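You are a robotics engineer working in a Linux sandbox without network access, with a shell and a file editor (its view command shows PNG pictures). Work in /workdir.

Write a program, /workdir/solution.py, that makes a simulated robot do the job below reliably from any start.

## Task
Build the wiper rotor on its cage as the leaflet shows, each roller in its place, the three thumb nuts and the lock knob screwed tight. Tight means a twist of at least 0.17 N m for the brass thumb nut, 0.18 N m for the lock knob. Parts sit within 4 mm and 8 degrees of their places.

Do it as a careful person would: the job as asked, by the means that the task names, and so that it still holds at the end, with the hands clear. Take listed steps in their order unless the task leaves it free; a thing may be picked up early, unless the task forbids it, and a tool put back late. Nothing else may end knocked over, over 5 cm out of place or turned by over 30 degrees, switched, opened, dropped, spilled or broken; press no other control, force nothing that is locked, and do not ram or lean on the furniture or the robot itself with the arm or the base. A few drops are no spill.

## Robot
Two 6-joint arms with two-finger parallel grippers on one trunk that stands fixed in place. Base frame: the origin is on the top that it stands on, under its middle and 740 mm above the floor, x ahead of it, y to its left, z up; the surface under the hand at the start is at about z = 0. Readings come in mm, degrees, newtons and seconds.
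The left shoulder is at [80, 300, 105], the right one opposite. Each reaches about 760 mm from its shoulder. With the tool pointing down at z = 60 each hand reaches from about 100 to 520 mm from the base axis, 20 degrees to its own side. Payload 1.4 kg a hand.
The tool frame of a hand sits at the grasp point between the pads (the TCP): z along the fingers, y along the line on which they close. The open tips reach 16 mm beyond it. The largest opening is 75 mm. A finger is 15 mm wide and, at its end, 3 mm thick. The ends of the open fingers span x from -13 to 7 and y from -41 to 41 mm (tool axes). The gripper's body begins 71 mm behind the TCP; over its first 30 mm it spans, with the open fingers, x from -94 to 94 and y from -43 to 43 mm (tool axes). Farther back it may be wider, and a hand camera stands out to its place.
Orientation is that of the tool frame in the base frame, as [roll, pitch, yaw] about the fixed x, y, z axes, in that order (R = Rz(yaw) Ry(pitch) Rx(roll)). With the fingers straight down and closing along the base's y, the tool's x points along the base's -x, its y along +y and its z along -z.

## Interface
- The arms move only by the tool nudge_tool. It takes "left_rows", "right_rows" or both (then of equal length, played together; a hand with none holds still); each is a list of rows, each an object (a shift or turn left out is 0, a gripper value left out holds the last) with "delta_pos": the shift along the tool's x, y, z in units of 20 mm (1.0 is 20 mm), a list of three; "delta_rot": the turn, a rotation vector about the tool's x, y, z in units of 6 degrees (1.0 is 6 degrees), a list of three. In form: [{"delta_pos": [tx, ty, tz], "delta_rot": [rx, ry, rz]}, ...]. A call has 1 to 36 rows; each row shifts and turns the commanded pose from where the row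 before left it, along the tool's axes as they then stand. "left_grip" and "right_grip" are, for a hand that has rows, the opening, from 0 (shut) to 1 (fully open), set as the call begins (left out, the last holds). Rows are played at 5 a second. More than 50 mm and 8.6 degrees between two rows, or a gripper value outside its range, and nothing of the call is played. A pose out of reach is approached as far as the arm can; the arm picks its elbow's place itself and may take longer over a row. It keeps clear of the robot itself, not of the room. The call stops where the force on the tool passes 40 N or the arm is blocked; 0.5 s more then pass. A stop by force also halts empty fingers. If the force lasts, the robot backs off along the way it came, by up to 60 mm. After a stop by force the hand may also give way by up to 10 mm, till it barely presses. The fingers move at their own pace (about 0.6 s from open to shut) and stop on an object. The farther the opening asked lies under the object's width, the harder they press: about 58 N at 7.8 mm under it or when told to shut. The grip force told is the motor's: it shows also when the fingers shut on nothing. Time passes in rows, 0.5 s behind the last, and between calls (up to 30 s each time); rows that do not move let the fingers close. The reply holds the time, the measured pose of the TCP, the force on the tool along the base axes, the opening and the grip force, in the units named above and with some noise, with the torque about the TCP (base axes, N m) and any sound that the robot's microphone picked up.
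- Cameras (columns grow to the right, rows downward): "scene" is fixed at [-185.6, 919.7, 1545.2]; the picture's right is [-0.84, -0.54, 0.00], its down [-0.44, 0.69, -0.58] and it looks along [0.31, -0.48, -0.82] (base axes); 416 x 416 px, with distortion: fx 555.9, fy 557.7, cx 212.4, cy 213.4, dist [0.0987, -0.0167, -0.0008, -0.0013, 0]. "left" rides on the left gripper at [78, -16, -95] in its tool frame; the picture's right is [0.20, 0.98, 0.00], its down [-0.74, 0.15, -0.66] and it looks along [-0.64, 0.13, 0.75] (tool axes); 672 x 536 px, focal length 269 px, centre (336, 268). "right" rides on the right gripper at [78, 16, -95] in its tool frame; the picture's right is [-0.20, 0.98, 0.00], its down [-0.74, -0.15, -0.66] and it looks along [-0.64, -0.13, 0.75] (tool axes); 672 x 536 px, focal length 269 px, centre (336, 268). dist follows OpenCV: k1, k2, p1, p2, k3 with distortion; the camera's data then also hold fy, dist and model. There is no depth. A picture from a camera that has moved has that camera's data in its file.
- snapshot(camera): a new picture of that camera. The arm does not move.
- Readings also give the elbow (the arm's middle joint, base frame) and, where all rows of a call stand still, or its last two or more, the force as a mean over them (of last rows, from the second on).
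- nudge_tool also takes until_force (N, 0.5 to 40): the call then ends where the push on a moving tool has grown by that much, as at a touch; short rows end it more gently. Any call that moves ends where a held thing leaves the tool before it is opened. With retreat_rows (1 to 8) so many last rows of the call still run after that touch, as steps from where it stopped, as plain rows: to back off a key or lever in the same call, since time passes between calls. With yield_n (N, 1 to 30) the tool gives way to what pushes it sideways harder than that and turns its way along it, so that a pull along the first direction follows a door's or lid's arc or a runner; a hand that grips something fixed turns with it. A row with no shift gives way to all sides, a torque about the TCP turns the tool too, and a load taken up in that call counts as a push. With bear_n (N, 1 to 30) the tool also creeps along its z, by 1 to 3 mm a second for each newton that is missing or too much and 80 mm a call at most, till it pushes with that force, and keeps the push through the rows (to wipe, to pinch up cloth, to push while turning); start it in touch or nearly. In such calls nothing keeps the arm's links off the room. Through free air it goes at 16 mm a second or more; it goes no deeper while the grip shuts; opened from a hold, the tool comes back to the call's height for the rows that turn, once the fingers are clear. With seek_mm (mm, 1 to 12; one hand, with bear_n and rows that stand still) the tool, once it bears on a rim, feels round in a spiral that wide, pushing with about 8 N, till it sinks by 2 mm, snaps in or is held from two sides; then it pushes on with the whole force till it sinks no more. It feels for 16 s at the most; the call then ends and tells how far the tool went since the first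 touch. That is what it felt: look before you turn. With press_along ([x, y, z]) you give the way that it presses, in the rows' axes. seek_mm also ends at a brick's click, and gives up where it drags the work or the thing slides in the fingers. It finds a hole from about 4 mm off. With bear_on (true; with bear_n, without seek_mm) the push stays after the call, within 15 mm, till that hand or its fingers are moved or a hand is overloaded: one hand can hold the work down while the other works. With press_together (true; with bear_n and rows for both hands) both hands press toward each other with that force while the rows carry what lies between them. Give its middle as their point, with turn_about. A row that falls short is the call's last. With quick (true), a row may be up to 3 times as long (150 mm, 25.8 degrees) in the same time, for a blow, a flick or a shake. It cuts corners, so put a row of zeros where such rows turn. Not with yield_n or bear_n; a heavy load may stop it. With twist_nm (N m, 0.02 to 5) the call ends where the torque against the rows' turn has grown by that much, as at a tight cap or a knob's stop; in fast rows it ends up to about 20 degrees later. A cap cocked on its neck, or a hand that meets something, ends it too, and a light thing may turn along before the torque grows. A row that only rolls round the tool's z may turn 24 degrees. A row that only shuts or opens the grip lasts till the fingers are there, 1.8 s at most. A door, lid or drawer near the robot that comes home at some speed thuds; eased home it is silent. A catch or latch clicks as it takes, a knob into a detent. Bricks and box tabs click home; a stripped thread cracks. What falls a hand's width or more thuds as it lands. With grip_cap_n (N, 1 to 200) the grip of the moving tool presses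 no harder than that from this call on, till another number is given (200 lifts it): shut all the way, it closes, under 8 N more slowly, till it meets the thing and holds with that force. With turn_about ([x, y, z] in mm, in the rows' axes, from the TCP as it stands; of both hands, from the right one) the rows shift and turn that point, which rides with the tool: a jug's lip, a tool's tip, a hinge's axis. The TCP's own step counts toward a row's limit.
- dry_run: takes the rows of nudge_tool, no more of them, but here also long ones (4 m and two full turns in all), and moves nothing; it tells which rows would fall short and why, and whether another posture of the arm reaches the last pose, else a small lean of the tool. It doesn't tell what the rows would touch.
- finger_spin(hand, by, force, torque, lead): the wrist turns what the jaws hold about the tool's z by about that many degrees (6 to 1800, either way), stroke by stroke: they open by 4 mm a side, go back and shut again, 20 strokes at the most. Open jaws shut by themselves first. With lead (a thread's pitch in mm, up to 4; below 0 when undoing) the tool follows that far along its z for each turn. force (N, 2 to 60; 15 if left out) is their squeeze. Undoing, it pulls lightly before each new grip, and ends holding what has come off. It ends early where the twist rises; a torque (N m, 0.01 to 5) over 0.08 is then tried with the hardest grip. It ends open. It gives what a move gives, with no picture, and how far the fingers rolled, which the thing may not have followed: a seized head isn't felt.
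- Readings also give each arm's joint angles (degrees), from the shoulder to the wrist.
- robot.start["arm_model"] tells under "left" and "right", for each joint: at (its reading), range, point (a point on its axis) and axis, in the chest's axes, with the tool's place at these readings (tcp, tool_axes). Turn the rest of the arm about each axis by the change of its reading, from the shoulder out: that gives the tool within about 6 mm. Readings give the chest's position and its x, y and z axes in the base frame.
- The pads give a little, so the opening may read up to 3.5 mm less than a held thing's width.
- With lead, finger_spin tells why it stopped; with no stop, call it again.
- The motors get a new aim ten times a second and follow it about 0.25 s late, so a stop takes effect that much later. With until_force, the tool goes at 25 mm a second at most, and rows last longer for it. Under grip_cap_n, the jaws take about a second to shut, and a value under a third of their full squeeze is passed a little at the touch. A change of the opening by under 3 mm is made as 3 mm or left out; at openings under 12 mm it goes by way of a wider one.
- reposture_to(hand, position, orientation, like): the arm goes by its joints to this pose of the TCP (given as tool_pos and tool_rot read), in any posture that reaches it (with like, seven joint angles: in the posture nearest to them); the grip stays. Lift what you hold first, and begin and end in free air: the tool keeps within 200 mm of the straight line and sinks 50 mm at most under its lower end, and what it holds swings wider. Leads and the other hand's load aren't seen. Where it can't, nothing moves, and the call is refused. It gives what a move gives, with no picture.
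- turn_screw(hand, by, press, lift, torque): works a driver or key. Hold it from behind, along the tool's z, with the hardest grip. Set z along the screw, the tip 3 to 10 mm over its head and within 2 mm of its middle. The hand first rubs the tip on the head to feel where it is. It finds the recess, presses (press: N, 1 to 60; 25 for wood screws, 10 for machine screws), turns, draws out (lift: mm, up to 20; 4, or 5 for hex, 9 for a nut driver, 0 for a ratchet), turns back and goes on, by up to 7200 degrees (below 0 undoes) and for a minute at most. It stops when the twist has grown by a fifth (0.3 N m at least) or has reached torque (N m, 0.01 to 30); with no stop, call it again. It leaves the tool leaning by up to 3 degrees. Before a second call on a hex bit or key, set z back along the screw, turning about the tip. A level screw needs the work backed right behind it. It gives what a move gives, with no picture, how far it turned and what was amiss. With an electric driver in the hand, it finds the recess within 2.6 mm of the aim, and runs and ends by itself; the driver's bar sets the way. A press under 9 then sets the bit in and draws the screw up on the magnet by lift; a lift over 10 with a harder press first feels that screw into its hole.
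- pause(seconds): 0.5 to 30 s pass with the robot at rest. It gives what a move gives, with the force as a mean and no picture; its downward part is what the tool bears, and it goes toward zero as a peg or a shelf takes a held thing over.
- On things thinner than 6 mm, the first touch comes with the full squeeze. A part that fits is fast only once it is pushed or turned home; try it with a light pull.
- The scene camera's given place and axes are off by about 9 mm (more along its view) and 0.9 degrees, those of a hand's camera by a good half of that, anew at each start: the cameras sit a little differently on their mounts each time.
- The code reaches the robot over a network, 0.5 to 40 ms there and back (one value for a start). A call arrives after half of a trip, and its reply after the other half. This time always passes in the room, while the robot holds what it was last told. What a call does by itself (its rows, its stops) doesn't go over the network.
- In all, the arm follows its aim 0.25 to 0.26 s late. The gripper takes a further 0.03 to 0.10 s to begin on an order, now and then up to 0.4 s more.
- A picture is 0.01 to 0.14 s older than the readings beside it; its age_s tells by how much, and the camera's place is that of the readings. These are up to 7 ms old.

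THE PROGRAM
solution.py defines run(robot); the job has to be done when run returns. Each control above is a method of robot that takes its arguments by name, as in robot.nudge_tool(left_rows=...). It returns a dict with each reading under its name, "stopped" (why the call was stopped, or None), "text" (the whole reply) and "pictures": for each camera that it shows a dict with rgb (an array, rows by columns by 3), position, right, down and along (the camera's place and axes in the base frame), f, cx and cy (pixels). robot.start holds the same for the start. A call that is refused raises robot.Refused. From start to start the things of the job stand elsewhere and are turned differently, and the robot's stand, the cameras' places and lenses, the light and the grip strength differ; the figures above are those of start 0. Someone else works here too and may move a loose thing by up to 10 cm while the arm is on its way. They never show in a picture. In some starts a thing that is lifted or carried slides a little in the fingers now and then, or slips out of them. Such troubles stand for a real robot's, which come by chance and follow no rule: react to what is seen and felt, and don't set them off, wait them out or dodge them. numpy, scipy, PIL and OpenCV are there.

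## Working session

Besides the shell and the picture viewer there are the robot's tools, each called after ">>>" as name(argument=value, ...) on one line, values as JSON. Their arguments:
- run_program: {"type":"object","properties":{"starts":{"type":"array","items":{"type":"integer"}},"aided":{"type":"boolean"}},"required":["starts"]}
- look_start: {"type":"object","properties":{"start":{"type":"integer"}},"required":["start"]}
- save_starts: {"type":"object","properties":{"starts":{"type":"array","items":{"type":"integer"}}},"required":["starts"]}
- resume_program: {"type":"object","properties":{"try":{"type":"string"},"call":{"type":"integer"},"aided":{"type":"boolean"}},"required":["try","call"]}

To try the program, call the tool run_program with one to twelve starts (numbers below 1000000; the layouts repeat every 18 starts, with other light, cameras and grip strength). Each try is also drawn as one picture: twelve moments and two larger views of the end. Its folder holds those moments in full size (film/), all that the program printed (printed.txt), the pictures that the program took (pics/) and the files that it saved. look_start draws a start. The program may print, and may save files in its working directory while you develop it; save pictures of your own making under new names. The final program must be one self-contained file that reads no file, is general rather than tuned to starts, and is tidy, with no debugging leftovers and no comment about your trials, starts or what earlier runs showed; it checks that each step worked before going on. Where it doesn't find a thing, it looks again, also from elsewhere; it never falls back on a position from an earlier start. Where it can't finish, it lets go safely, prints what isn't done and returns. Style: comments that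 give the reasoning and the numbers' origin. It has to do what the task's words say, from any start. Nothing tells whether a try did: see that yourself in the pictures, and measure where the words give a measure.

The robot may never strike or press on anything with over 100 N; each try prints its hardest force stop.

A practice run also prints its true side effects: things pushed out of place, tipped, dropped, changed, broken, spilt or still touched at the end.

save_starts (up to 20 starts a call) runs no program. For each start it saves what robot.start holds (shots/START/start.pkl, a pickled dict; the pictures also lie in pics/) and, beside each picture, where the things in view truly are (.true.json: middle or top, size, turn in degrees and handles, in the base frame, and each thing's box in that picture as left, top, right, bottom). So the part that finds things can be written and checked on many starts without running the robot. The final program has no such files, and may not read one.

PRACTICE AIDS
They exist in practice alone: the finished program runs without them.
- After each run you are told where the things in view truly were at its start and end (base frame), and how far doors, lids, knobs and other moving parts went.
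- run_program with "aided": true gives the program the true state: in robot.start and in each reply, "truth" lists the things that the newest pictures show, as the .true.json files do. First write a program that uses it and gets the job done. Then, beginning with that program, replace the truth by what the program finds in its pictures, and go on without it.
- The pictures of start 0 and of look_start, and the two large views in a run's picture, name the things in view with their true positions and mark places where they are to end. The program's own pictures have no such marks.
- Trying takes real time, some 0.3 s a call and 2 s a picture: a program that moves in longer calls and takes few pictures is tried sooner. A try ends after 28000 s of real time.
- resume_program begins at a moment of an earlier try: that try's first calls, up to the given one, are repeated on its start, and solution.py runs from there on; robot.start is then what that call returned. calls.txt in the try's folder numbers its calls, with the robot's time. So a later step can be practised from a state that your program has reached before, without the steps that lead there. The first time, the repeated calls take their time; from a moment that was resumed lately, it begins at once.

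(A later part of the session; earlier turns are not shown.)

```bash
cd /workdir; ls; wc -l src/*; cat build.py; cat ed.py
```

```text
build.py
dev.py
dry.py
ed.py
exp.py
exp2.py
fake.py
fit2.py
fitself.py
fmt.py
hooks.py
late.py
lib0.py
old
pics
plan_all.py
runs
shots
show.py
solution.py
src
start0
state.py
t1.py
t2.py
t3.py
t4.py
v
   104 src/a_head.py
   110 src/b_arm.py
   304 src/c_see.py
   152 src/d_models.py
   333 src/e_move.py
    91 src/f_calib.py
   113 src/g_survey.py
   203 src/h_find.py
   188 src/i_plan.py
   186 src/j_bench.py
   362 src/k_work.py
   112 src/l_run.py
  2258 total
import glob,sys
s=''.join(open(f).read() for f in sorted(glob.glob('/workdir/src/*.py')))
s=s.rstrip()+'\n'
for f in sys.argv[1:]: s+='\n\n'+open(f).read()
compile(s,'solution.py','exec'); open('/workdir/solution.py','w').write(s); print(len(s.split('\n')),'lines')

import symtable,builtins,ast,re
top=symtable.symtable(s,'s','exec'); known={x.get_name() for x in top.get_symbols() if x.is_assigned() or x.is_imported() or x.is_namespace()}|set(dir(builtins))
def walk(t):
    for x in t.get_symbols():
        if x.is_global() and x.is_referenced() and x.get_name() not in known: print('UNDEFINED',x.get_name(),'in',t.get_name())
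    for c in t.get_children(): walk(c)
walk(top)
if len(sys.argv)==1:
    for n in ast.walk(ast.parse(s)):
        if isinstance(n,(ast.FunctionDef,ast.ClassDef)) and len(re.findall(r'\b'+n.name+r'\b',s))<2 and n.name not in('run','__init__'): print('UNUSED',n.name)
def sub(f,a,b,n=1):
    p='/workdir/'+(f if '.' in f else [x for x in __import__('glob').glob('src/*.py') if x.startswith('src/'+f)][0]); s=open(p).read()
    assert s.count(a)>=1,('missing',f,a)
    assert n==0 or s.count(a)==n,('count',s.count(a),f,a)
    open(p,'w').write(s.replace(a,b))
def block(f,start,end,new):
    "replaces from the line that begins with start up to (not including) end"
    p='/workdir/'+[x for x in __import__('glob').glob('src/*.py') if x.startswith('src/'+f)][0]; s=open(p).read()
    assert s.count(start)==1,('start',s.count(start),start)
    i=s.index(start); j=s.index(end,i+len(start)) if end else len(s)
    open(p,'w').write(s[:i]+new+s[j:])
```

```bash
cd /workdir; cat src/a_head.py src/b_arm.py
```

```text
"""Builds the wiper rotor on its cage.

All lengths are in mm and all angles in degrees.  The "world" frame is that of
the jig: its origin lies on the table under the middle of the cage, x points to
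the green dot and z up.  Poses are 4 x 4 matrices.
"""
import itertools
import math
import re

import cv2
import numpy as np
from scipy import ndimage
from scipy.spatial import ConvexHull, cKDTree


class Failed(Exception):
    """A step did not work; the text says which."""


class Blocked(Failed):
    """A move was given up before it began."""


class Lost(Failed):
    """A search of the whole table was in vain."""


# ---------------------------------------------------------------- geometry

X, Y, Z = np.eye(3)


def unit(v):
    return v / (np.linalg.norm(v, axis=-1, keepdims=True) + 1e-12)


def rmat(rotation_vector):
    return cv2.Rodrigues(np.radians(np.asarray(rotation_vector, float)))[0]


def rvec(matrix):
    return np.degrees(cv2.Rodrigues(np.ascontiguousarray(matrix[:3, :3]))[0].ravel())


def pose(at=(0, 0, 0), turn=None):
    T = np.eye(4)
    T[:3, 3] = at
    if turn is not None:
        T[:3, :3] = turn
    return T


def inv(T):
    return pose(-T[:3, :3].T @ T[:3, 3], T[:3, :3].T)


def apply(T, points):
    return np.asarray(points, float) @ T[:3, :3].T + T[:3, 3]


def shifted(T, by):
    return pose(T[:3, 3] + by, T[:3, :3])


def twisted(T, twist, about=None):
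    """T turned by twist[3:] about a point (its own origin if none is given), then shifted by twist[:3]."""
    about = T[:3, 3] if about is None else about
    R = rmat(twist[3:])
    return pose(about + R @ (T[:3, 3] - about) + twist[:3], R @ T[:3, :3])


def between(A, B):
    """The twist that takes pose A to pose B."""
    return np.r_[B[:3, 3] - A[:3, 3], rvec(B[:3, :3] @ A[:3, :3].T)]


def angle(a, b):
    return math.degrees(math.acos(np.clip(unit(a) @ unit(b), -1, 1)))


def from_line(points, a, b):
    """How far each point is from the straight piece between a and b."""
    share = np.clip((points - a) @ (b - a) / ((b - a) @ (b - a)), 0, 1)
    return np.linalg.norm(points - a - share[:, None] * (b - a), axis=1)


def heading(v):
    return math.degrees(math.atan2(v[1], v[0]))


def wrap(a, period=360):
    return (a + period / 2) % period - period / 2


def polar(radius, bearing, z=0.0):
    return np.array([radius * math.cos(math.radians(bearing)), radius * math.sin(math.radians(bearing)), z])


def tool_turn(bearing, pitch, roll=0.0):
    """Fingers down, then leant by pitch so that they point toward the bearing; the camera hangs behind."""
    return rmat(Z * bearing) @ rmat(-Y * pitch) @ rmat(Z * roll) @ np.diag([-1.0, 1.0, -1.0])


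# ---------------------------------------------------------------- the arms

# Joint ranges and link lengths are those of robot.start["arm_model"].  Of its seven readings the
# third is a dummy that stays at 0; it is left out here.
LOW = np.array([-148.0, -88, 2, -88, 2, -118])
HIGH = np.array([173.0, 118, 175, 88, 178, 118])
UPPER_ARM, FOREARM, WRIST = 264.0, np.array([245.0, 0, 60]), 74.0
HAND = np.array([166.3, 0, -44])  # wrist centre to TCP, along and across the last axis
TO_TOOL = rmat(Y * 90)
PARKED = np.array([-60.0, -5, 80, 85, 90, 0])  # swung outward, with the hand well above the table

# Where an arm truly is differs from its readings by: the place of its foot (6 numbers), a zero
# error of each joint (6), a sag of each joint under gravity (6, degrees per N m) and the place
# of its camera on the hand (6).  These are fitted to pictures, from the following means and spreads.
FOOT, ZERO, SAG, MOUNT = slice(0, 6), slice(6, 12), slice(12, 18), slice(18, 24)
ERROR_MEAN = np.r_[np.zeros(12), 0, 0.03, 0.06, 0.4, 1.0, 0.5, np.zeros(6)]
ERROR_SPREAD = np.array([60, 60, 8, 0.7, 0.7, 4, 0.01, 2.5, 2.5, 2.5, 2.5, 2.5,
                         0.01, 0.02, 0.03, 0.1, 0.3, 0.5, 4, 4, 4, 0.5, 0.5, 0.5])


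class Arm:
    """The geometry of one arm: as the robot reckons it (base frame) and as it truly is (world frame)."""

    def __init__(self, side, mount):
        self.side = side  # 1 left, -1 right
        self.shoulder = np.array([60, 300.0 * side, 105])
        self.told_mount = mount
        self.errors = ERROR_MEAN.copy()
        self.placement = np.eye(4)  # base frame to world, roughly; the FOOT errors refine it
        self.parked = self.chain(PARKED)[0]

    def chain(self, q):
        """The joints' places, their axes and the tool's pose, in the base frame."""
        s = self.side
        R1 = rmat(Z * -s * q[0])
        R2 = R1 @ rmat(Y * q[1])
        R3 = R1 @ rmat(Y * (q[1] + q[2] - 90))
        R4 = R1 @ rmat(Y * (q[1] + q[2] + q[3] - 90))
        R5 = R4 @ rmat(Z * s * (q[4] - 90))
        R6 = R5 @ rmat(X * -s * q[5])
        places = np.cumsum([self.shoulder, 20 * R1[:, 0], UPPER_ARM * R2[:, 2], R3 @ FOREARM,
                            WRIST * R4[:, 0], np.zeros(3)], axis=0)
        axes = np.array([-s * Z, R1[:, 1], R1[:, 1], R1[:, 1], s * R4[:, 2], -s * R5[:, 0]])
        return places, axes, pose(places[5] + R6 @ HAND, R6 @ TO_TOOL)

    def read_pose(self, q):
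        return self.chain(q)[2]

    def read_joints(self, T):
        """The joint angles for a tool pose in the base frame (elbow up), or None where it is too far."""
        R6 = T[:3, :3] @ TO_TOOL.T
        w = T[:3, 3] - R6 @ HAND - self.shoulder
        swing = heading(w)
        M = rmat(Z * -swing) @ R6
        dip = math.atan2(-M[2, 0], M[0, 0])
        out = math.hypot(w[0], w[1]) - 20 - WRIST * math.cos(dip)
        up = w[2] + WRIST * math.sin(dip)
        a, b, c = UPPER_ARM, np.linalg.norm(FOREARM), math.hypot(out, up)
        if not abs(a - b) < c < a + b:
            return None
        q2 = 90 - math.degrees(math.atan2(up, out) + math.acos((a * a + c * c - b * b) / (2 * a * c)))
        q3 = 180 - math.degrees(math.acos((a * a + b * b - c * c) / (2 * a * b)) - math.atan2(FOREARM[2], FOREARM[0]))
        s = self.side
        return np.array([-s * swing, q2, q3, math.degrees(dip) - q2 - q3 + 90,
                         90 + s * math.degrees(math.asin(np.clip(M[1, 0], -1, 1))),
                         -s * math.degrees(math.atan2(-M[1, 2], M[1, 1]))])

    def gravity(self, q):
        """The torque of gravity on each joint, N m.  The masses are rough; the SAG numbers scale them."""
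        p, axes, T = self.chain(q)
        middles = np.array([(p[1] + p[2]) / 2, (p[2] + p[3]) / 2, (p[3] + p[4]) / 2, p[4], apply(T, [-40, 0, -90])])
        weights = 9.81e-3 * np.array([1.2, 1.0, 0.45, 0.4, 0.7])
        levers = np.array([weights[first:] @ (middles[first:] - p[j]) for j, first in enumerate((0, 0, 1, 2, 3, 4))])
        return axes[:, 1] * levers[:, 0] - axes[:, 0] * levers[:, 1]

    def foot(self, errors=None):
        e = self.errors if errors is None else errors
        return twisted(self.placement, e[FOOT], apply(self.placement, self.shoulder))

    def true_joints(self, q, errors=None):
        e = self.errors if errors is None else errors
        return q + e[ZERO] + e[SAG] * self.gravity(q)

    def tool(self, q, errors=None):
        """Where the tool truly is, in the world, when the joints read q."""
        return self.foot(errors) @ self.read_pose(self.true_joints(q, errors))

    def mount(self, errors=None):
        return twisted(self.told_mount, (self.errors if errors is None else errors)[MOUNT])

    def camera(self, q, errors=None):
        return self.tool(q, errors) @ self.mount(errors)

    def solve(self, T, margin=2.0):
        """The readings at which the tool truly has the world pose T; None if that is too near a limit."""
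        wanted = self.read_joints(inv(self.foot()) @ T)
        if wanted is None:
            return None
        q = wanted - self.errors[ZERO]
        for _ in range(2):
            q = q + wanted - self.true_joints(q)
        # Below 32 degrees the elbow is so straight that small steps of the tool need large ones of it.
        return q if room(q) >= margin and q[2] > 32 else None


def room(q):
    """How far the joints are from their nearest limit."""
    return min((q - LOW).min(), (HIGH - q).min())
```

```bash
cd /workdir; cat src/c_see.py src/d_models.py
```

```text
# ---------------------------------------------------------------- shapes and their edges in pictures


def circle(radius, z, at=(0, 0), count=None):
    """Points on a level circle, each with its tangent (rows of six numbers)."""
    count = count or int(np.clip(radius * 2, 8, 48))
    a = (np.arange(count) + 0.5) * 2 * np.pi / count
    return np.c_[at[0] + radius * np.cos(a), at[1] + radius * np.sin(a), np.full(count, z), -np.sin(a), np.cos(a), 0 * a]


def segment(a, b, count):
    a, b = np.asarray(a, float), np.asarray(b, float)
    t = (np.arange(count)[:, None] + 1) / (count + 1)
    return np.c_[a + t * (b - a), np.tile(unit(b - a), (count, 1))]


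def polygon(corners, z, spacing):
    corners = np.c_[corners, np.full(len(corners), z)]
    return np.vstack([segment(a, b, max(2, int(np.linalg.norm(b - a) / spacing)))
                      for a, b in zip(corners, np.roll(corners, -1, axis=0))])


def drum(radius, bottom, top, bore=0.0, at=(0, 0)):
    return [at[0], at[1], radius, bottom, top, bore]


class Shape:
    """A body made of upright cylinders ("drums"), with further edges and cylinders that only hide things."""

    def __init__(self, drums=(), edges=(), fillers=()):
        self.drums = np.reshape(drums, (-1, 6)).astype(float)
        self.solids = np.reshape(list(drums) + list(fillers), (-1, 6)).astype(float)
        edges = list(edges)
        for x, y, radius, bottom, top, bore in self.drums:
            edges += [circle(r, z, (x, y)) for r in (radius, bore) if r for z in (bottom, top)]
        self.edges = np.vstack(edges)

    def outline(self, eye):
        """The fixed edges and the two flanks of each drum as seen from the eye (own frame)."""
        rows = [self.edges]
        for x, y, radius, bottom, top, _ in self.drums:
            away = math.hypot(eye[0] - x, eye[1] - y)
            if away > radius and top - bottom > 5:
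                facing, half = heading(eye - [x, y, 0]), math.degrees(math.acos(radius / away))
                for bearing in (facing - half, facing + half):
                    foot = polar(radius, bearing) + [x, y, 0]
                    rows.append(segment(foot + Z * bottom, foot + Z * top, int(np.clip((top - bottom) / 3, 3, 16))))
        return np.vstack(rows)

    def hides(self, points, eye):
        """Whether the body lies between each point and the eye.  It is shrunk a little, to spare its own edges."""
        x, y, radius, bottom, top, bore = self.solids.T
        ray = (eye - points)[:, :, None] + 1e-9
        ox, oy = points[:, 0:1] - x, points[:, 1:2] - y
        a = ray[:, 0] ** 2 + ray[:, 1] ** 2
        b = ox * ray[:, 0] + oy * ray[:, 1]
        c = ox ** 2 + oy ** 2
        root = np.sqrt(np.maximum(b * b - a * (c - (radius - 0.3) ** 2), 0))
        low, high = (bottom + 0.3 - points[:, 2:3]) / ray[:, 2], (top - 0.3 - points[:, 2:3]) / ray[:, 2]
        enter = np.maximum(np.maximum((-b - root) / a, np.minimum(low, high)), 0)
        leave = np.minimum(np.minimum((-b + root) / a, np.maximum(low, high)), 1)
        through_bore = np.maximum((a * enter + 2 * b) * enter, (a * leave + 2 * b) * leave) + c < (bore + 0.3) ** 2
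        return ((leave > enter) & ~(through_bore & (bore > 0))).any(axis=1)


class Thing:
    def __init__(self, kind, shape, T):
        self.kind, self.shape, self.T = kind, shape, T

    @property
    def at(self):
        return self.T[:3, 3]

    def ball(self):
        """The middle and the radius of a ball that holds all of it."""
        solids = self.shape.solids
        middle = (solids[:, 3].min() + solids[:, 4].max()) / 2
        return apply(self.T, Z * middle), math.hypot((np.hypot(*solids[:, :2].T) + solids[:, 2]).max(), solids[:, 4].max() - middle)

    def hides(self, points, eye):
        back = inv(self.T)
        return self.shape.hides(apply(back, points), apply(back, eye))


# The mat covers most of each picture.  Each picture is scaled so that the mat takes this colour, which
# takes out the camera's gain and colour cast.
MAT_COLOUR = np.array([83, 118, 100], np.float32)
# The ranges of redness, blueness and lightness (see View) that each material showed under many lights.
COLOURS = {"mat": [(-0.48, -0.22), (-0.28, -0.04), (-0.9, 0.5)],
           "white": [(-0.14, 0.1), (-0.17, 0.1), (0.05, 9)],
           "steel": [(-0.14, 0.1), (-0.14, 0.1), (-0.45, 9)],
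           "black": [(-0.2, 0.1), (-0.13, 0.1), (-9, 0.1)],
           "brown": [(0.1, 0.55), (-0.5, -0.1), (-9, 0.15)],
           "tan": [(0.02, 0.22), (-0.42, -0.14), (-0.1, 9)],
           "brass": [(-0.3, 0.4), (-9, -0.42), (-9, 9)],
           "blue": [(-9, -0.12), (0.12, 9), (-9, 9)],
           "grey": [(-0.17, 0.17), (-0.2, 0.2), (-9, 9)],
           "red dot": [(0.6, 9), (-0.3, 0.3), (-9, 9)],
           "yellow dot": [(0.05, 0.45), (-9, -0.55), (0.05, 9)]}


class View:
    """One picture of a hand's camera, with the readings at which it was taken."""

    def __init__(self, arm, q, gap, picture):
        self.arm, self.q, self.gap = arm, q, gap
        rgb = np.asarray(picture["rgb"], np.float32)
        # Many views are kept at a time, so they are packed: grey levels in 64ths, and one bit for each colour.
        self.fine = (64 * rgb).astype(np.int16)
        self.colours = np.zeros(rgb.shape[:2], np.uint16)
        self.size = np.array(rgb.shape[1::-1])
        self.f = picture["f"]
        self.centre = np.array([picture["cx"], picture["cy"]]) - 0.5
        smooth = cv2.GaussianBlur(rgb, (0, 0), 0.7) + 4
        few = smooth[::3, ::3].reshape(-1, 3)
        green = few[(few[:, 1] > 1.2 * few[:, 0]) & (few[:, 1] > 1.03 * few[:, 2]) & (few[:, 1] > 40)]
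        self.mat = np.median(green, axis=0) if len(green) > 300 else MAT_COLOUR
        logs = np.log(smooth * (MAT_COLOUR / self.mat))
        # Redness and blueness are log ratios to green and so do not change in a shadow; lightness is 0 for the mat.
        red, blue, light = logs[..., 0] - logs[..., 1], logs[..., 2] - logs[..., 1], logs[..., 1] - math.log(MAT_COLOUR[1])
        for bit, (colour, ranges) in enumerate(COLOURS.items()):
            mask = np.all([(low < value) & (value < high) for value, (low, high) in zip((red, blue, light), ranges)], axis=0)
            if colour in ("tan", "brass"):
                # A face that is overexposed turns pale yellow.
                mask |= (rgb[..., 0] > 245) & (blue < -0.1)
            self.colours[mask] += 1 << bit
        self.update()

    def coloured(self, colour):
        return (self.colours >> list(COLOURS).index(colour) & 1).astype(np.uint8)

    def update(self, slack=np.zeros(6)):
        """Takes the camera's pose from the arm's present calibration; slack is what this one picture adds."""
        self.slack = slack
        self.T = twisted(self.arm.camera(self.q), slack)
        self.open = np.ones(self.colours.shape, np.uint8)
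        for corners in gripper_outline(self.gap) + [box((14, -94), (-64, 64), (-66, -125))]:
            pixels, _ = self.project(apply(self.tool, corners))
            cv2.fillConvexPoly(self.open, cv2.convexHull(np.round(pixels).astype(np.int32)), 0)
        self.open = cv2.erode(self.open, np.ones((5, 5), np.uint8), borderValue=0)

    @property
    def eye(self):
        return self.T[:3, 3]

    @property
    def tool(self):
        return self.T @ inv(self.arm.mount())

    def project(self, points):
        local = (points - self.eye) @ self.T[:3, :3]
        return local[..., :2] / np.maximum(local[..., 2:], 5) * self.f + self.centre, local[..., 2]

    def rays(self, pixels):
        flat = (np.asarray(pixels, float) - self.centre) / self.f
        return np.concatenate([flat, np.ones(flat.shape[:-1] + (1,))], axis=-1) @ self.T[:3, :3].T

    def on_level(self, pixels, z):
        """Where the pixels' rays meet the height z; rays that do not go down end far away."""
        rays = self.rays(pixels)
        return self.eye + rays * (z - self.eye[2]) / np.minimum(rays[..., 2:], -1e-3)

    def shows(self, points):
        pixels, depth = self.project(points)
        return ((pixels > 3) & (pixels < self.size - 4)).all(axis=-1) & (depth > 20)

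    def locate(self, points):
        """The pixel (row, column) of each point, and whether it is in the picture and clear of the gripper."""
        pixels, depth = self.project(points)
        column, row = np.moveaxis(np.clip(np.round(pixels), 0, self.size - 1).astype(int), -1, 0)
        return (row, column), (self.open[row, column] > 0) & (depth > 20)


class Match:
    """The edges of a thing, each paired with the nearest strong edge of a picture within reach (pixels)."""

    def __init__(self, view, thing, reach, others=(), masked=True):
        rows = thing.shape.outline(apply(inv(thing.T), view.eye))
        points, tangents = apply(thing.T, rows[:, :3]), rows[:, 3:] @ thing.T[:3, :3].T
        # What is in or at the camera's own hand is not "masked": the outline of the fingers does not hide it.
        keep = np.flatnonzero(view.locate(points)[1] if masked else view.shows(points))
        for other in [thing] + [o for o in others if o is not thing and in_the_way(o, thing, view.eye)]:
            keep = keep[~other.hides(points[keep], view.eye)]
        points, tangents = points[keep], tangents[keep]
        pixels, depth = view.project(points)
        along = unit(view.project(points + 0.1 * tangents)[0] - pixels)
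        across = along[:, ::-1] * [1, -1]
        self.points, self.pixels, self.reach = points, pixels, reach
        self.offset, self.strength = self.search(view, pixels, along, across, reach)
        # How the edge moves across itself in the picture when its point moves in the world.
        flat = (pixels - view.centre) / view.f
        local = np.c_[across, -(across * flat).sum(axis=1)] * (view.f / depth)[:, None]
        self.gradient = local @ view.T[:3, :3].T
        self.outward = np.sign((across * (pixels - view.project(thing.ball()[0])[0])).sum(axis=1))

    @staticmethod
    def search(view, pixels, along, across, reach):
        if not len(pixels):
            return np.zeros(0), np.zeros(0)
        steps = np.arange(-reach - 1, reach + 1.01, 0.5)
        profile = 0
        for aside in (-0.7, 0, 0.7):
            grid = ((pixels + aside * along)[:, None] + steps[:, None] * across[:, None]).astype(np.float32)
            profile = profile + cv2.remap(view.fine, grid[..., 0], grid[..., 1], cv2.INTER_CUBIC,
                                          borderMode=cv2.BORDER_REPLICATE) / np.float32(3 * 64)
        # Grey levels tell how plain an edge is.  But a lens blurs light, not grey levels (gamma 2.2), which moves
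        # the steepest point to the dark side; shading on round parts moves it back.  A power of 1.7 suits both.
        contrast, slope = (np.linalg.norm(p[:, 2:] - p[:, :-2], axis=2) for p in (profile, np.maximum(profile, 0) ** 1.7))
        contrast = contrast[:, 1:-1] * (MAT_COLOUR[1] / view.mat[1])
        before, here, after, steps = slope[:, :-2], slope[:, 1:-1], slope[:, 2:], steps[2:-2]
        # A contrast of 40 grey levels a pixel is a plain edge; a stronger one farther off is no better.
        score = (here >= before) * (here >= after) * np.minimum(contrast, 40) * np.exp(-0.5 * (steps / (0.6 * reach)) ** 2)
        best = np.arange(len(pixels)), score.argmax(axis=1)
        a, b, c = before[best], here[best], after[best]
        offset = steps[best[1]] + np.clip(0.25 * (a - c) / np.minimum(a - 2 * b + c, -1e-6), -0.5, 0.5)
        return offset, np.where((score[best] > 0) & (contrast[best] > 7), np.minimum(contrast[best] / 30, 1), 0)

    def weights(self):
        """Far pairs count less (Cauchy).  Neighbouring pairs share their errors, so all count as 25 at most."""
        noise = max(0.4, self.reach / 5)
        w = self.strength / (1 + (self.offset / (1.2 * noise)) ** 2)
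        return w * min(1, 25 / (w.sum() + 1e-9)) / noise ** 2

    def rows(self, about):
        """The change of each edge's place for a twist of the thing about a point."""
        return np.c_[self.gradient, np.radians(np.cross(self.points - about, self.gradient))]

    def agreement(self, within=1.0):
        """How many of the edges that should show do show where they should (weak ones count less)."""
        return float((np.minimum(2 * self.strength, 1) * (abs(self.offset) < within)).sum())


def in_the_way(other, thing, eye):
    """A quick test whether the other thing could hide some of this one."""
    (a, size_a), (b, size_b) = other.ball(), thing.ball()
    wide = [math.degrees(math.asin(min(1, size / np.linalg.norm(at - eye)))) for at, size in ((a, size_a), (b, size_b))]
    return angle(a - eye, b - eye) < sum(wide)


class Equations:
    """Weighted least squares, gathered term by term."""

    def __init__(self, count):
        self.H, self.g = np.zeros((count, count)), np.zeros(count)

    def add(self, index, rows, wanted, weights):
        weighted = rows.T * weights
        self.H[np.ix_(index, index)] += weighted @ rows
        self.g[index] += weighted @ wanted

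    def add_edges(self, index, rows, match):
        """Blur and shading swell or shrink a thing's whole outline by 0.3 pixels or so; that is left free."""
        weights = match.weights()
        self.add(index, rows, match.offset, weights)
        swell = weights * match.outward
        self.add(index, (swell @ rows)[None], np.array([swell @ match.offset]), -1 / (weights.sum() + 0.3 ** -2))

    def expect(self, index, wanted, spread):
        self.add(index, np.eye(len(index)), wanted, 1 / np.asarray(spread, float) ** 2)

    def solve(self):
        return np.linalg.solve(self.H, self.g)


def share_of(matches, within):
    """The share of the edges that agree with the pictures.  A few may do so by chance, so fewer than 25 count as 25."""
    return sum(match.agreement(within) for match in matches) / max(sum(len(match.offset) for match in matches), 25)


def fit(part, starts, views, spread, others, axes=np.eye(3), masked=True, reaches=(4, 3, 2, 2)):
    """Fits a part to its edges in the views.  Returns the share of them that then agree, and the part as fitted.

    The spread (a twist, in the given axes) says how far it may be from where it is thought to be.  Round parts
    have many edges side by side, and a fit can catch on the wrong ones; so it is begun from the four most
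    promising of the poses in "starts".
    """
    index, to_axes = np.arange(6), np.kron(np.eye(2), axes.T)

    def promise(T):
        return share_of([Match(view, part.kind.at(T), 3, others, masked) for view in views[:3]], 2)

    def refined(T):
        for reach in reaches:
            equations = Equations(6)
            equations.add(index, to_axes, to_axes @ between(T, part.T), np.asarray(spread, float) ** -2)
            matches = [Match(view, part.kind.at(T), reach, others, masked) for view in views]
            for match in matches:
                equations.add_edges(index, match.rows(T[:3, 3]), match)
            T = twisted(T, equations.solve())
        return share_of(matches, 1), part.kind.at(T)

    return max(map(refined, sorted(starts, key=promise, reverse=True)[:4]), key=lambda pair: pair[0])


def grid(radius, spacing):
    """The points of a square grid that lie within a circle."""
    steps = np.arange(-(radius // spacing), radius // spacing + 1) * spacing
    return [(a, b) for a in steps for b in steps if math.hypot(a, b) <= radius + 0.1]


def around(T, radius, spacing):
    return [shifted(T, [x, y, 0]) for x, y in grid(radius, spacing)]


# ---------------------------------------------------------------- what the gripper, the jig and the parts look like

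# All sizes that the task does not give were measured in the hand cameras' pictures.


def box(x, y, z):
    return np.array([[a, b, c] for a in x for b in y for c in z], float)


def finger_shape(sign):
    """Three straight pieces of one finger's outline, in the tool frame with y counted from its pad."""
    ends = np.array([[(6.76, 2.95, 11.4), (6.56, 6.6, -8.4)], [(6.65, 8.8, -16), (7.55, 19.85, -45)],
                     [(-11.5, -0.2, 7), (-52.7, 2.2, -37.8)]]) * [1, sign, 1]
    return Shape(edges=[segment(a, b, 12) for a, b in ends], fillers=[drum(0.5, -71, -70)])


FINGER_TIP = np.vstack([box((7, -4), (0, 2.6), (16,)), box((7, -30), (0, 7.5), (-12,))])
FINGER_ROOT = np.vstack([FINGER_TIP[4:], box((9, -74), (3, 26), (-57, -82)), box((-90,), (3, 26), (-62, -82))])
CARRIAGE = box((12, -94), (-46, 46), (-68, -96))


def gripper_outline(gap):
    """The gripper as convex pieces, each given by its corners."""
    return [(piece + Y * gap / 2) * [1, sign, 1] for piece in (FINGER_TIP, FINGER_ROOT) for sign in (1, -1)] + [CARRIAGE]


def faces(corners):
    """The planes that bound a convex body: rows of a normal and an offset."""
    return np.unique(np.round(ConvexHull(corners).equations, 4), axis=0)


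class Gripper:
    """A gripper as something that hides things.  It counts 1 mm bigger, since its own edges are not wanted."""

    def __init__(self, T, gap):
        self.T, self.pieces = T, [faces(corners) - [0, 0, 0, 1] for corners in gripper_outline(gap)]

    def ball(self):
        return apply(self.T, [-30, 0, -50]), 100

    def hides(self, points, eye):
        back, hidden = inv(self.T), np.zeros(len(points), bool)
        for planes in self.pieces:
            a, b = (apply(back, p) @ planes[:, :3].T + planes[:, 3] for p in (points, eye))
            crossing = a / (a - b + 1e-9)
            hidden |= np.where(a > b, crossing, 0).max(axis=1) < np.where(a < b, crossing, 1).min(axis=1)
        return hidden


# The jig, measured in pictures from many sides.  Its rods are named by the dots at their feet.
RODS = {"green": polar(40, 0), "red": polar(40, 120), "yellow": polar(40, -120)}
DOTS = {"green": np.array([62.8, 0.8, 10]), "red": np.array([-30.75, 55, 10]), "yellow": np.array([-30.8, -53.2, 10])}
CAGE_TOP, SPIDER_SEAT, ROD_SHOULDER, ROD_TOP = 18.0, 156.8, 157.5, 175.0
ROD_DRUMS = [d for at in RODS.values() for d in (drum(4, CAGE_TOP, ROD_SHOULDER, at=at), drum(3, ROD_SHOULDER, ROD_TOP, at=at))]
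PLATE_EDGES = [polygon([(-79.8, -84.9), (74.4, -84.9), (74.4, 84.9), (-79.8, 84.9)], 10, 7),
               polygon([(-77.4, -42.8), (-66.1, -42.8), (-66.1, 42.8), (-77.4, 42.8)], 10, 5),
               circle(49.9, CAGE_TOP), circle(28.9, CAGE_TOP)] + [circle(9, 10, at) for at in DOTS.values()]
PLATE_FILLERS = [drum(49.9, 10, CAGE_TOP, 28.9)] + [drum(9, 10, 19, at=polar(52, b)) for b in (60, 180, 300)]
PLATE = Thing("jig", Shape(edges=PLATE_EDGES, fillers=PLATE_FILLERS + ROD_DRUMS), np.eye(4))
ROD_TIPS = Thing("jig", Shape([drum(r, bottom, top, at=at) for at in RODS.values()
                               for r, bottom, top in ((4, 120, ROD_SHOULDER), (3, ROD_SHOULDER, ROD_TOP))]), np.eye(4))
JIG = Thing("jig", Shape(ROD_DRUMS, PLATE_EDGES, PLATE_FILLERS), np.eye(4))


def hexagon(radius, z):
    return polygon([polar(radius, b)[:2] for b in range(0, 360, 60)], z, 1.7)


def spider_shape():
    edges, fillers = [hexagon(6.35, 60.5)], [drum(5.5, 41.6, 60.5)]
    edges += [segment(polar(6.35, b, 41.6), polar(6.35, b, 60.5), 4) for b in range(0, 360, 60)]
    for b in (0, 120, 240):
        one_arm = [circle(3.25, 6, (40, 0), 10)]
        for z in (0, 6):
            one_arm += [segment(polar(16.5, 60 * side, z), [41, 10.05 * side, z], 8) for side in (1, -1)]
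            one_arm += [np.roll(circle(10.1, z, (40, 0), 20), 5, axis=0)[:10]]
        edges.append(np.vstack(one_arm) @ np.kron(np.eye(2), rmat(Z * b)).T)
        fillers += [drum(10.1, 0, 6, 3.25, polar(40, b))] + [drum(13.6 - r / 10, 0, 6, at=polar(r, b)) for r in (5, 11, 17, 22, 26)]
    return Shape([drum(9, 6, 28.2), drum(6.75, 28.2, 41.6), drum(2.9, 60.5, 72.2)], edges, fillers)


class Kind:
    """A sort of part.  Its frame has its origin in the middle of its underside, as it is to be mounted.

    Its colour shows best at the height "face".  It is gripped across "width": when upright with the fingertips
    down at the height "reach" or, if need be, up to "spare" higher; when lying at its "waist".  It looks the same
    after a turn by "period" about its axis (0: after any turn), and "either_way" if it may also be upside down.
    After a fall its axis has one of the "tilts", and it settles into such a tilt by itself from "catch" degrees
    off (by its centre of weight).
    """

    def __init__(self, name, count, colour, shape, face, width, reach, spare, waist, tilts, catch, period=0, either_way=False):
        self.name, self.count, self.colour, self.shape, self.face = name, count, colour, shape, face
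        self.width, self.reach, self.spare, self.waist, self.tilts, self.catch = width, reach, spare, waist, tilts, catch
        self.period, self.either_way = period, either_way
        solids = shape.solids
        self.height = solids[:, 4].max()
        self.radius = (np.hypot(solids[:, 0], solids[:, 1]) + solids[:, 2]).max()
        self.size = max(self.radius, min(self.height, 45))

    def at(self, T):
        return Part(self, self.shape, T)

    def resting(self, spot, turn):
        """The part, so turned, with its waist over the spot and its lowest point as high as the spot."""
        part = self.at(pose(spot - turn @ Z * self.waist, turn))
        return self.at(shifted(part.T, Z * (spot[2] - part.heights()[0])))


class Part(Thing):
    @property
    def tilt(self):
        tilt = angle(self.T[:3, 2], Z)
        return min(tilt, 180 - tilt) if self.kind.either_way else tilt

    @property
    def upright(self):
        return self.tilt < 25

    @property
    def middle(self):
        return apply(self.T, Z * self.kind.waist)

    def heights(self):
        """How high its lowest and its highest point are."""
        x, y, radius, bottom, top, _ = self.shape.solids.T
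        ends = np.array([apply(self.T, np.c_[x, y, z])[:, 2] for z in (bottom, top)])
        rim = radius * math.sin(math.radians(self.tilt))
        return (ends - rim).min(), (ends + rim).max()


def roller(name, colour, height):
    return Kind(name + " roller", 4, colour, Shape([drum(10, 0, height, 4.5)]), face=height, width=20,
                reach=max(4, height - 24), spare=min(height - 11, 17), waist=height / 2, tilts=(0, 90), catch=11, either_way=True)


LONG, MEDIUM, SHORT = roller("long", "white", 42), roller("medium", "brown", 32), roller("short", "black", 22)
RING = Kind("guide ring", 1, "tan", Shape([drum(50, 0, 8, 30)], [circle(4.7, 8, at, 12) for at in RODS.values()]),
            face=8, width=20, reach=3, spare=0, waist=4, tilts=(0,), catch=11, period=120, either_way=True)
SPIDER = Kind("drive spider", 1, "steel", spider_shape(),
              face=6, width=18, reach=10, spare=10, waist=20, tilts=(0, 110), catch=36, period=120)
NUT = Kind("thumb nut", 3, "brass", Shape([drum(11, 4.5, 13.8, 3.3), drum(6.5, 0, 4.5, 3.3)]),
           face=13.8, width=22, reach=3.5, spare=4.5, waist=9, tilts=(0, 45, 90, 180), catch=16)
DISC = Kind("spreader disc", 1, "steel", Shape([drum(28.2, 0, 2.2), drum(11.6, 4, 13, 7.2)], [], [drum(11.6, 0, 4, 7.2)]),
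            face=2.2, width=23, reach=4.5, spare=2.5, waist=1, tilts=(0, 180), catch=66)
COUPLING = Kind("hex coupling", 1, "blue", Shape([drum(14.1, 0, 20.2)], [hexagon(6.7, 20.2)]),
                face=20.2, width=24.2, reach=4, spare=9, waist=10, tilts=(0, 90), catch=16, period=60, either_way=True)
KNOB = Kind("lock knob", 1, "black", Shape([drum(15.1, 5, 13.2), drum(8, 0, 5)], [circle(13.1, 15.8)], [drum(13.1, 13.2, 15.8)]),
            face=13.2, width=30, reach=3.5, spare=4.5, waist=9, tilts=(0, 90, 180), catch=11)
KINDS = [LONG, MEDIUM, SHORT, RING, SPIDER, NUT, DISC, COUPLING, KNOB]
```

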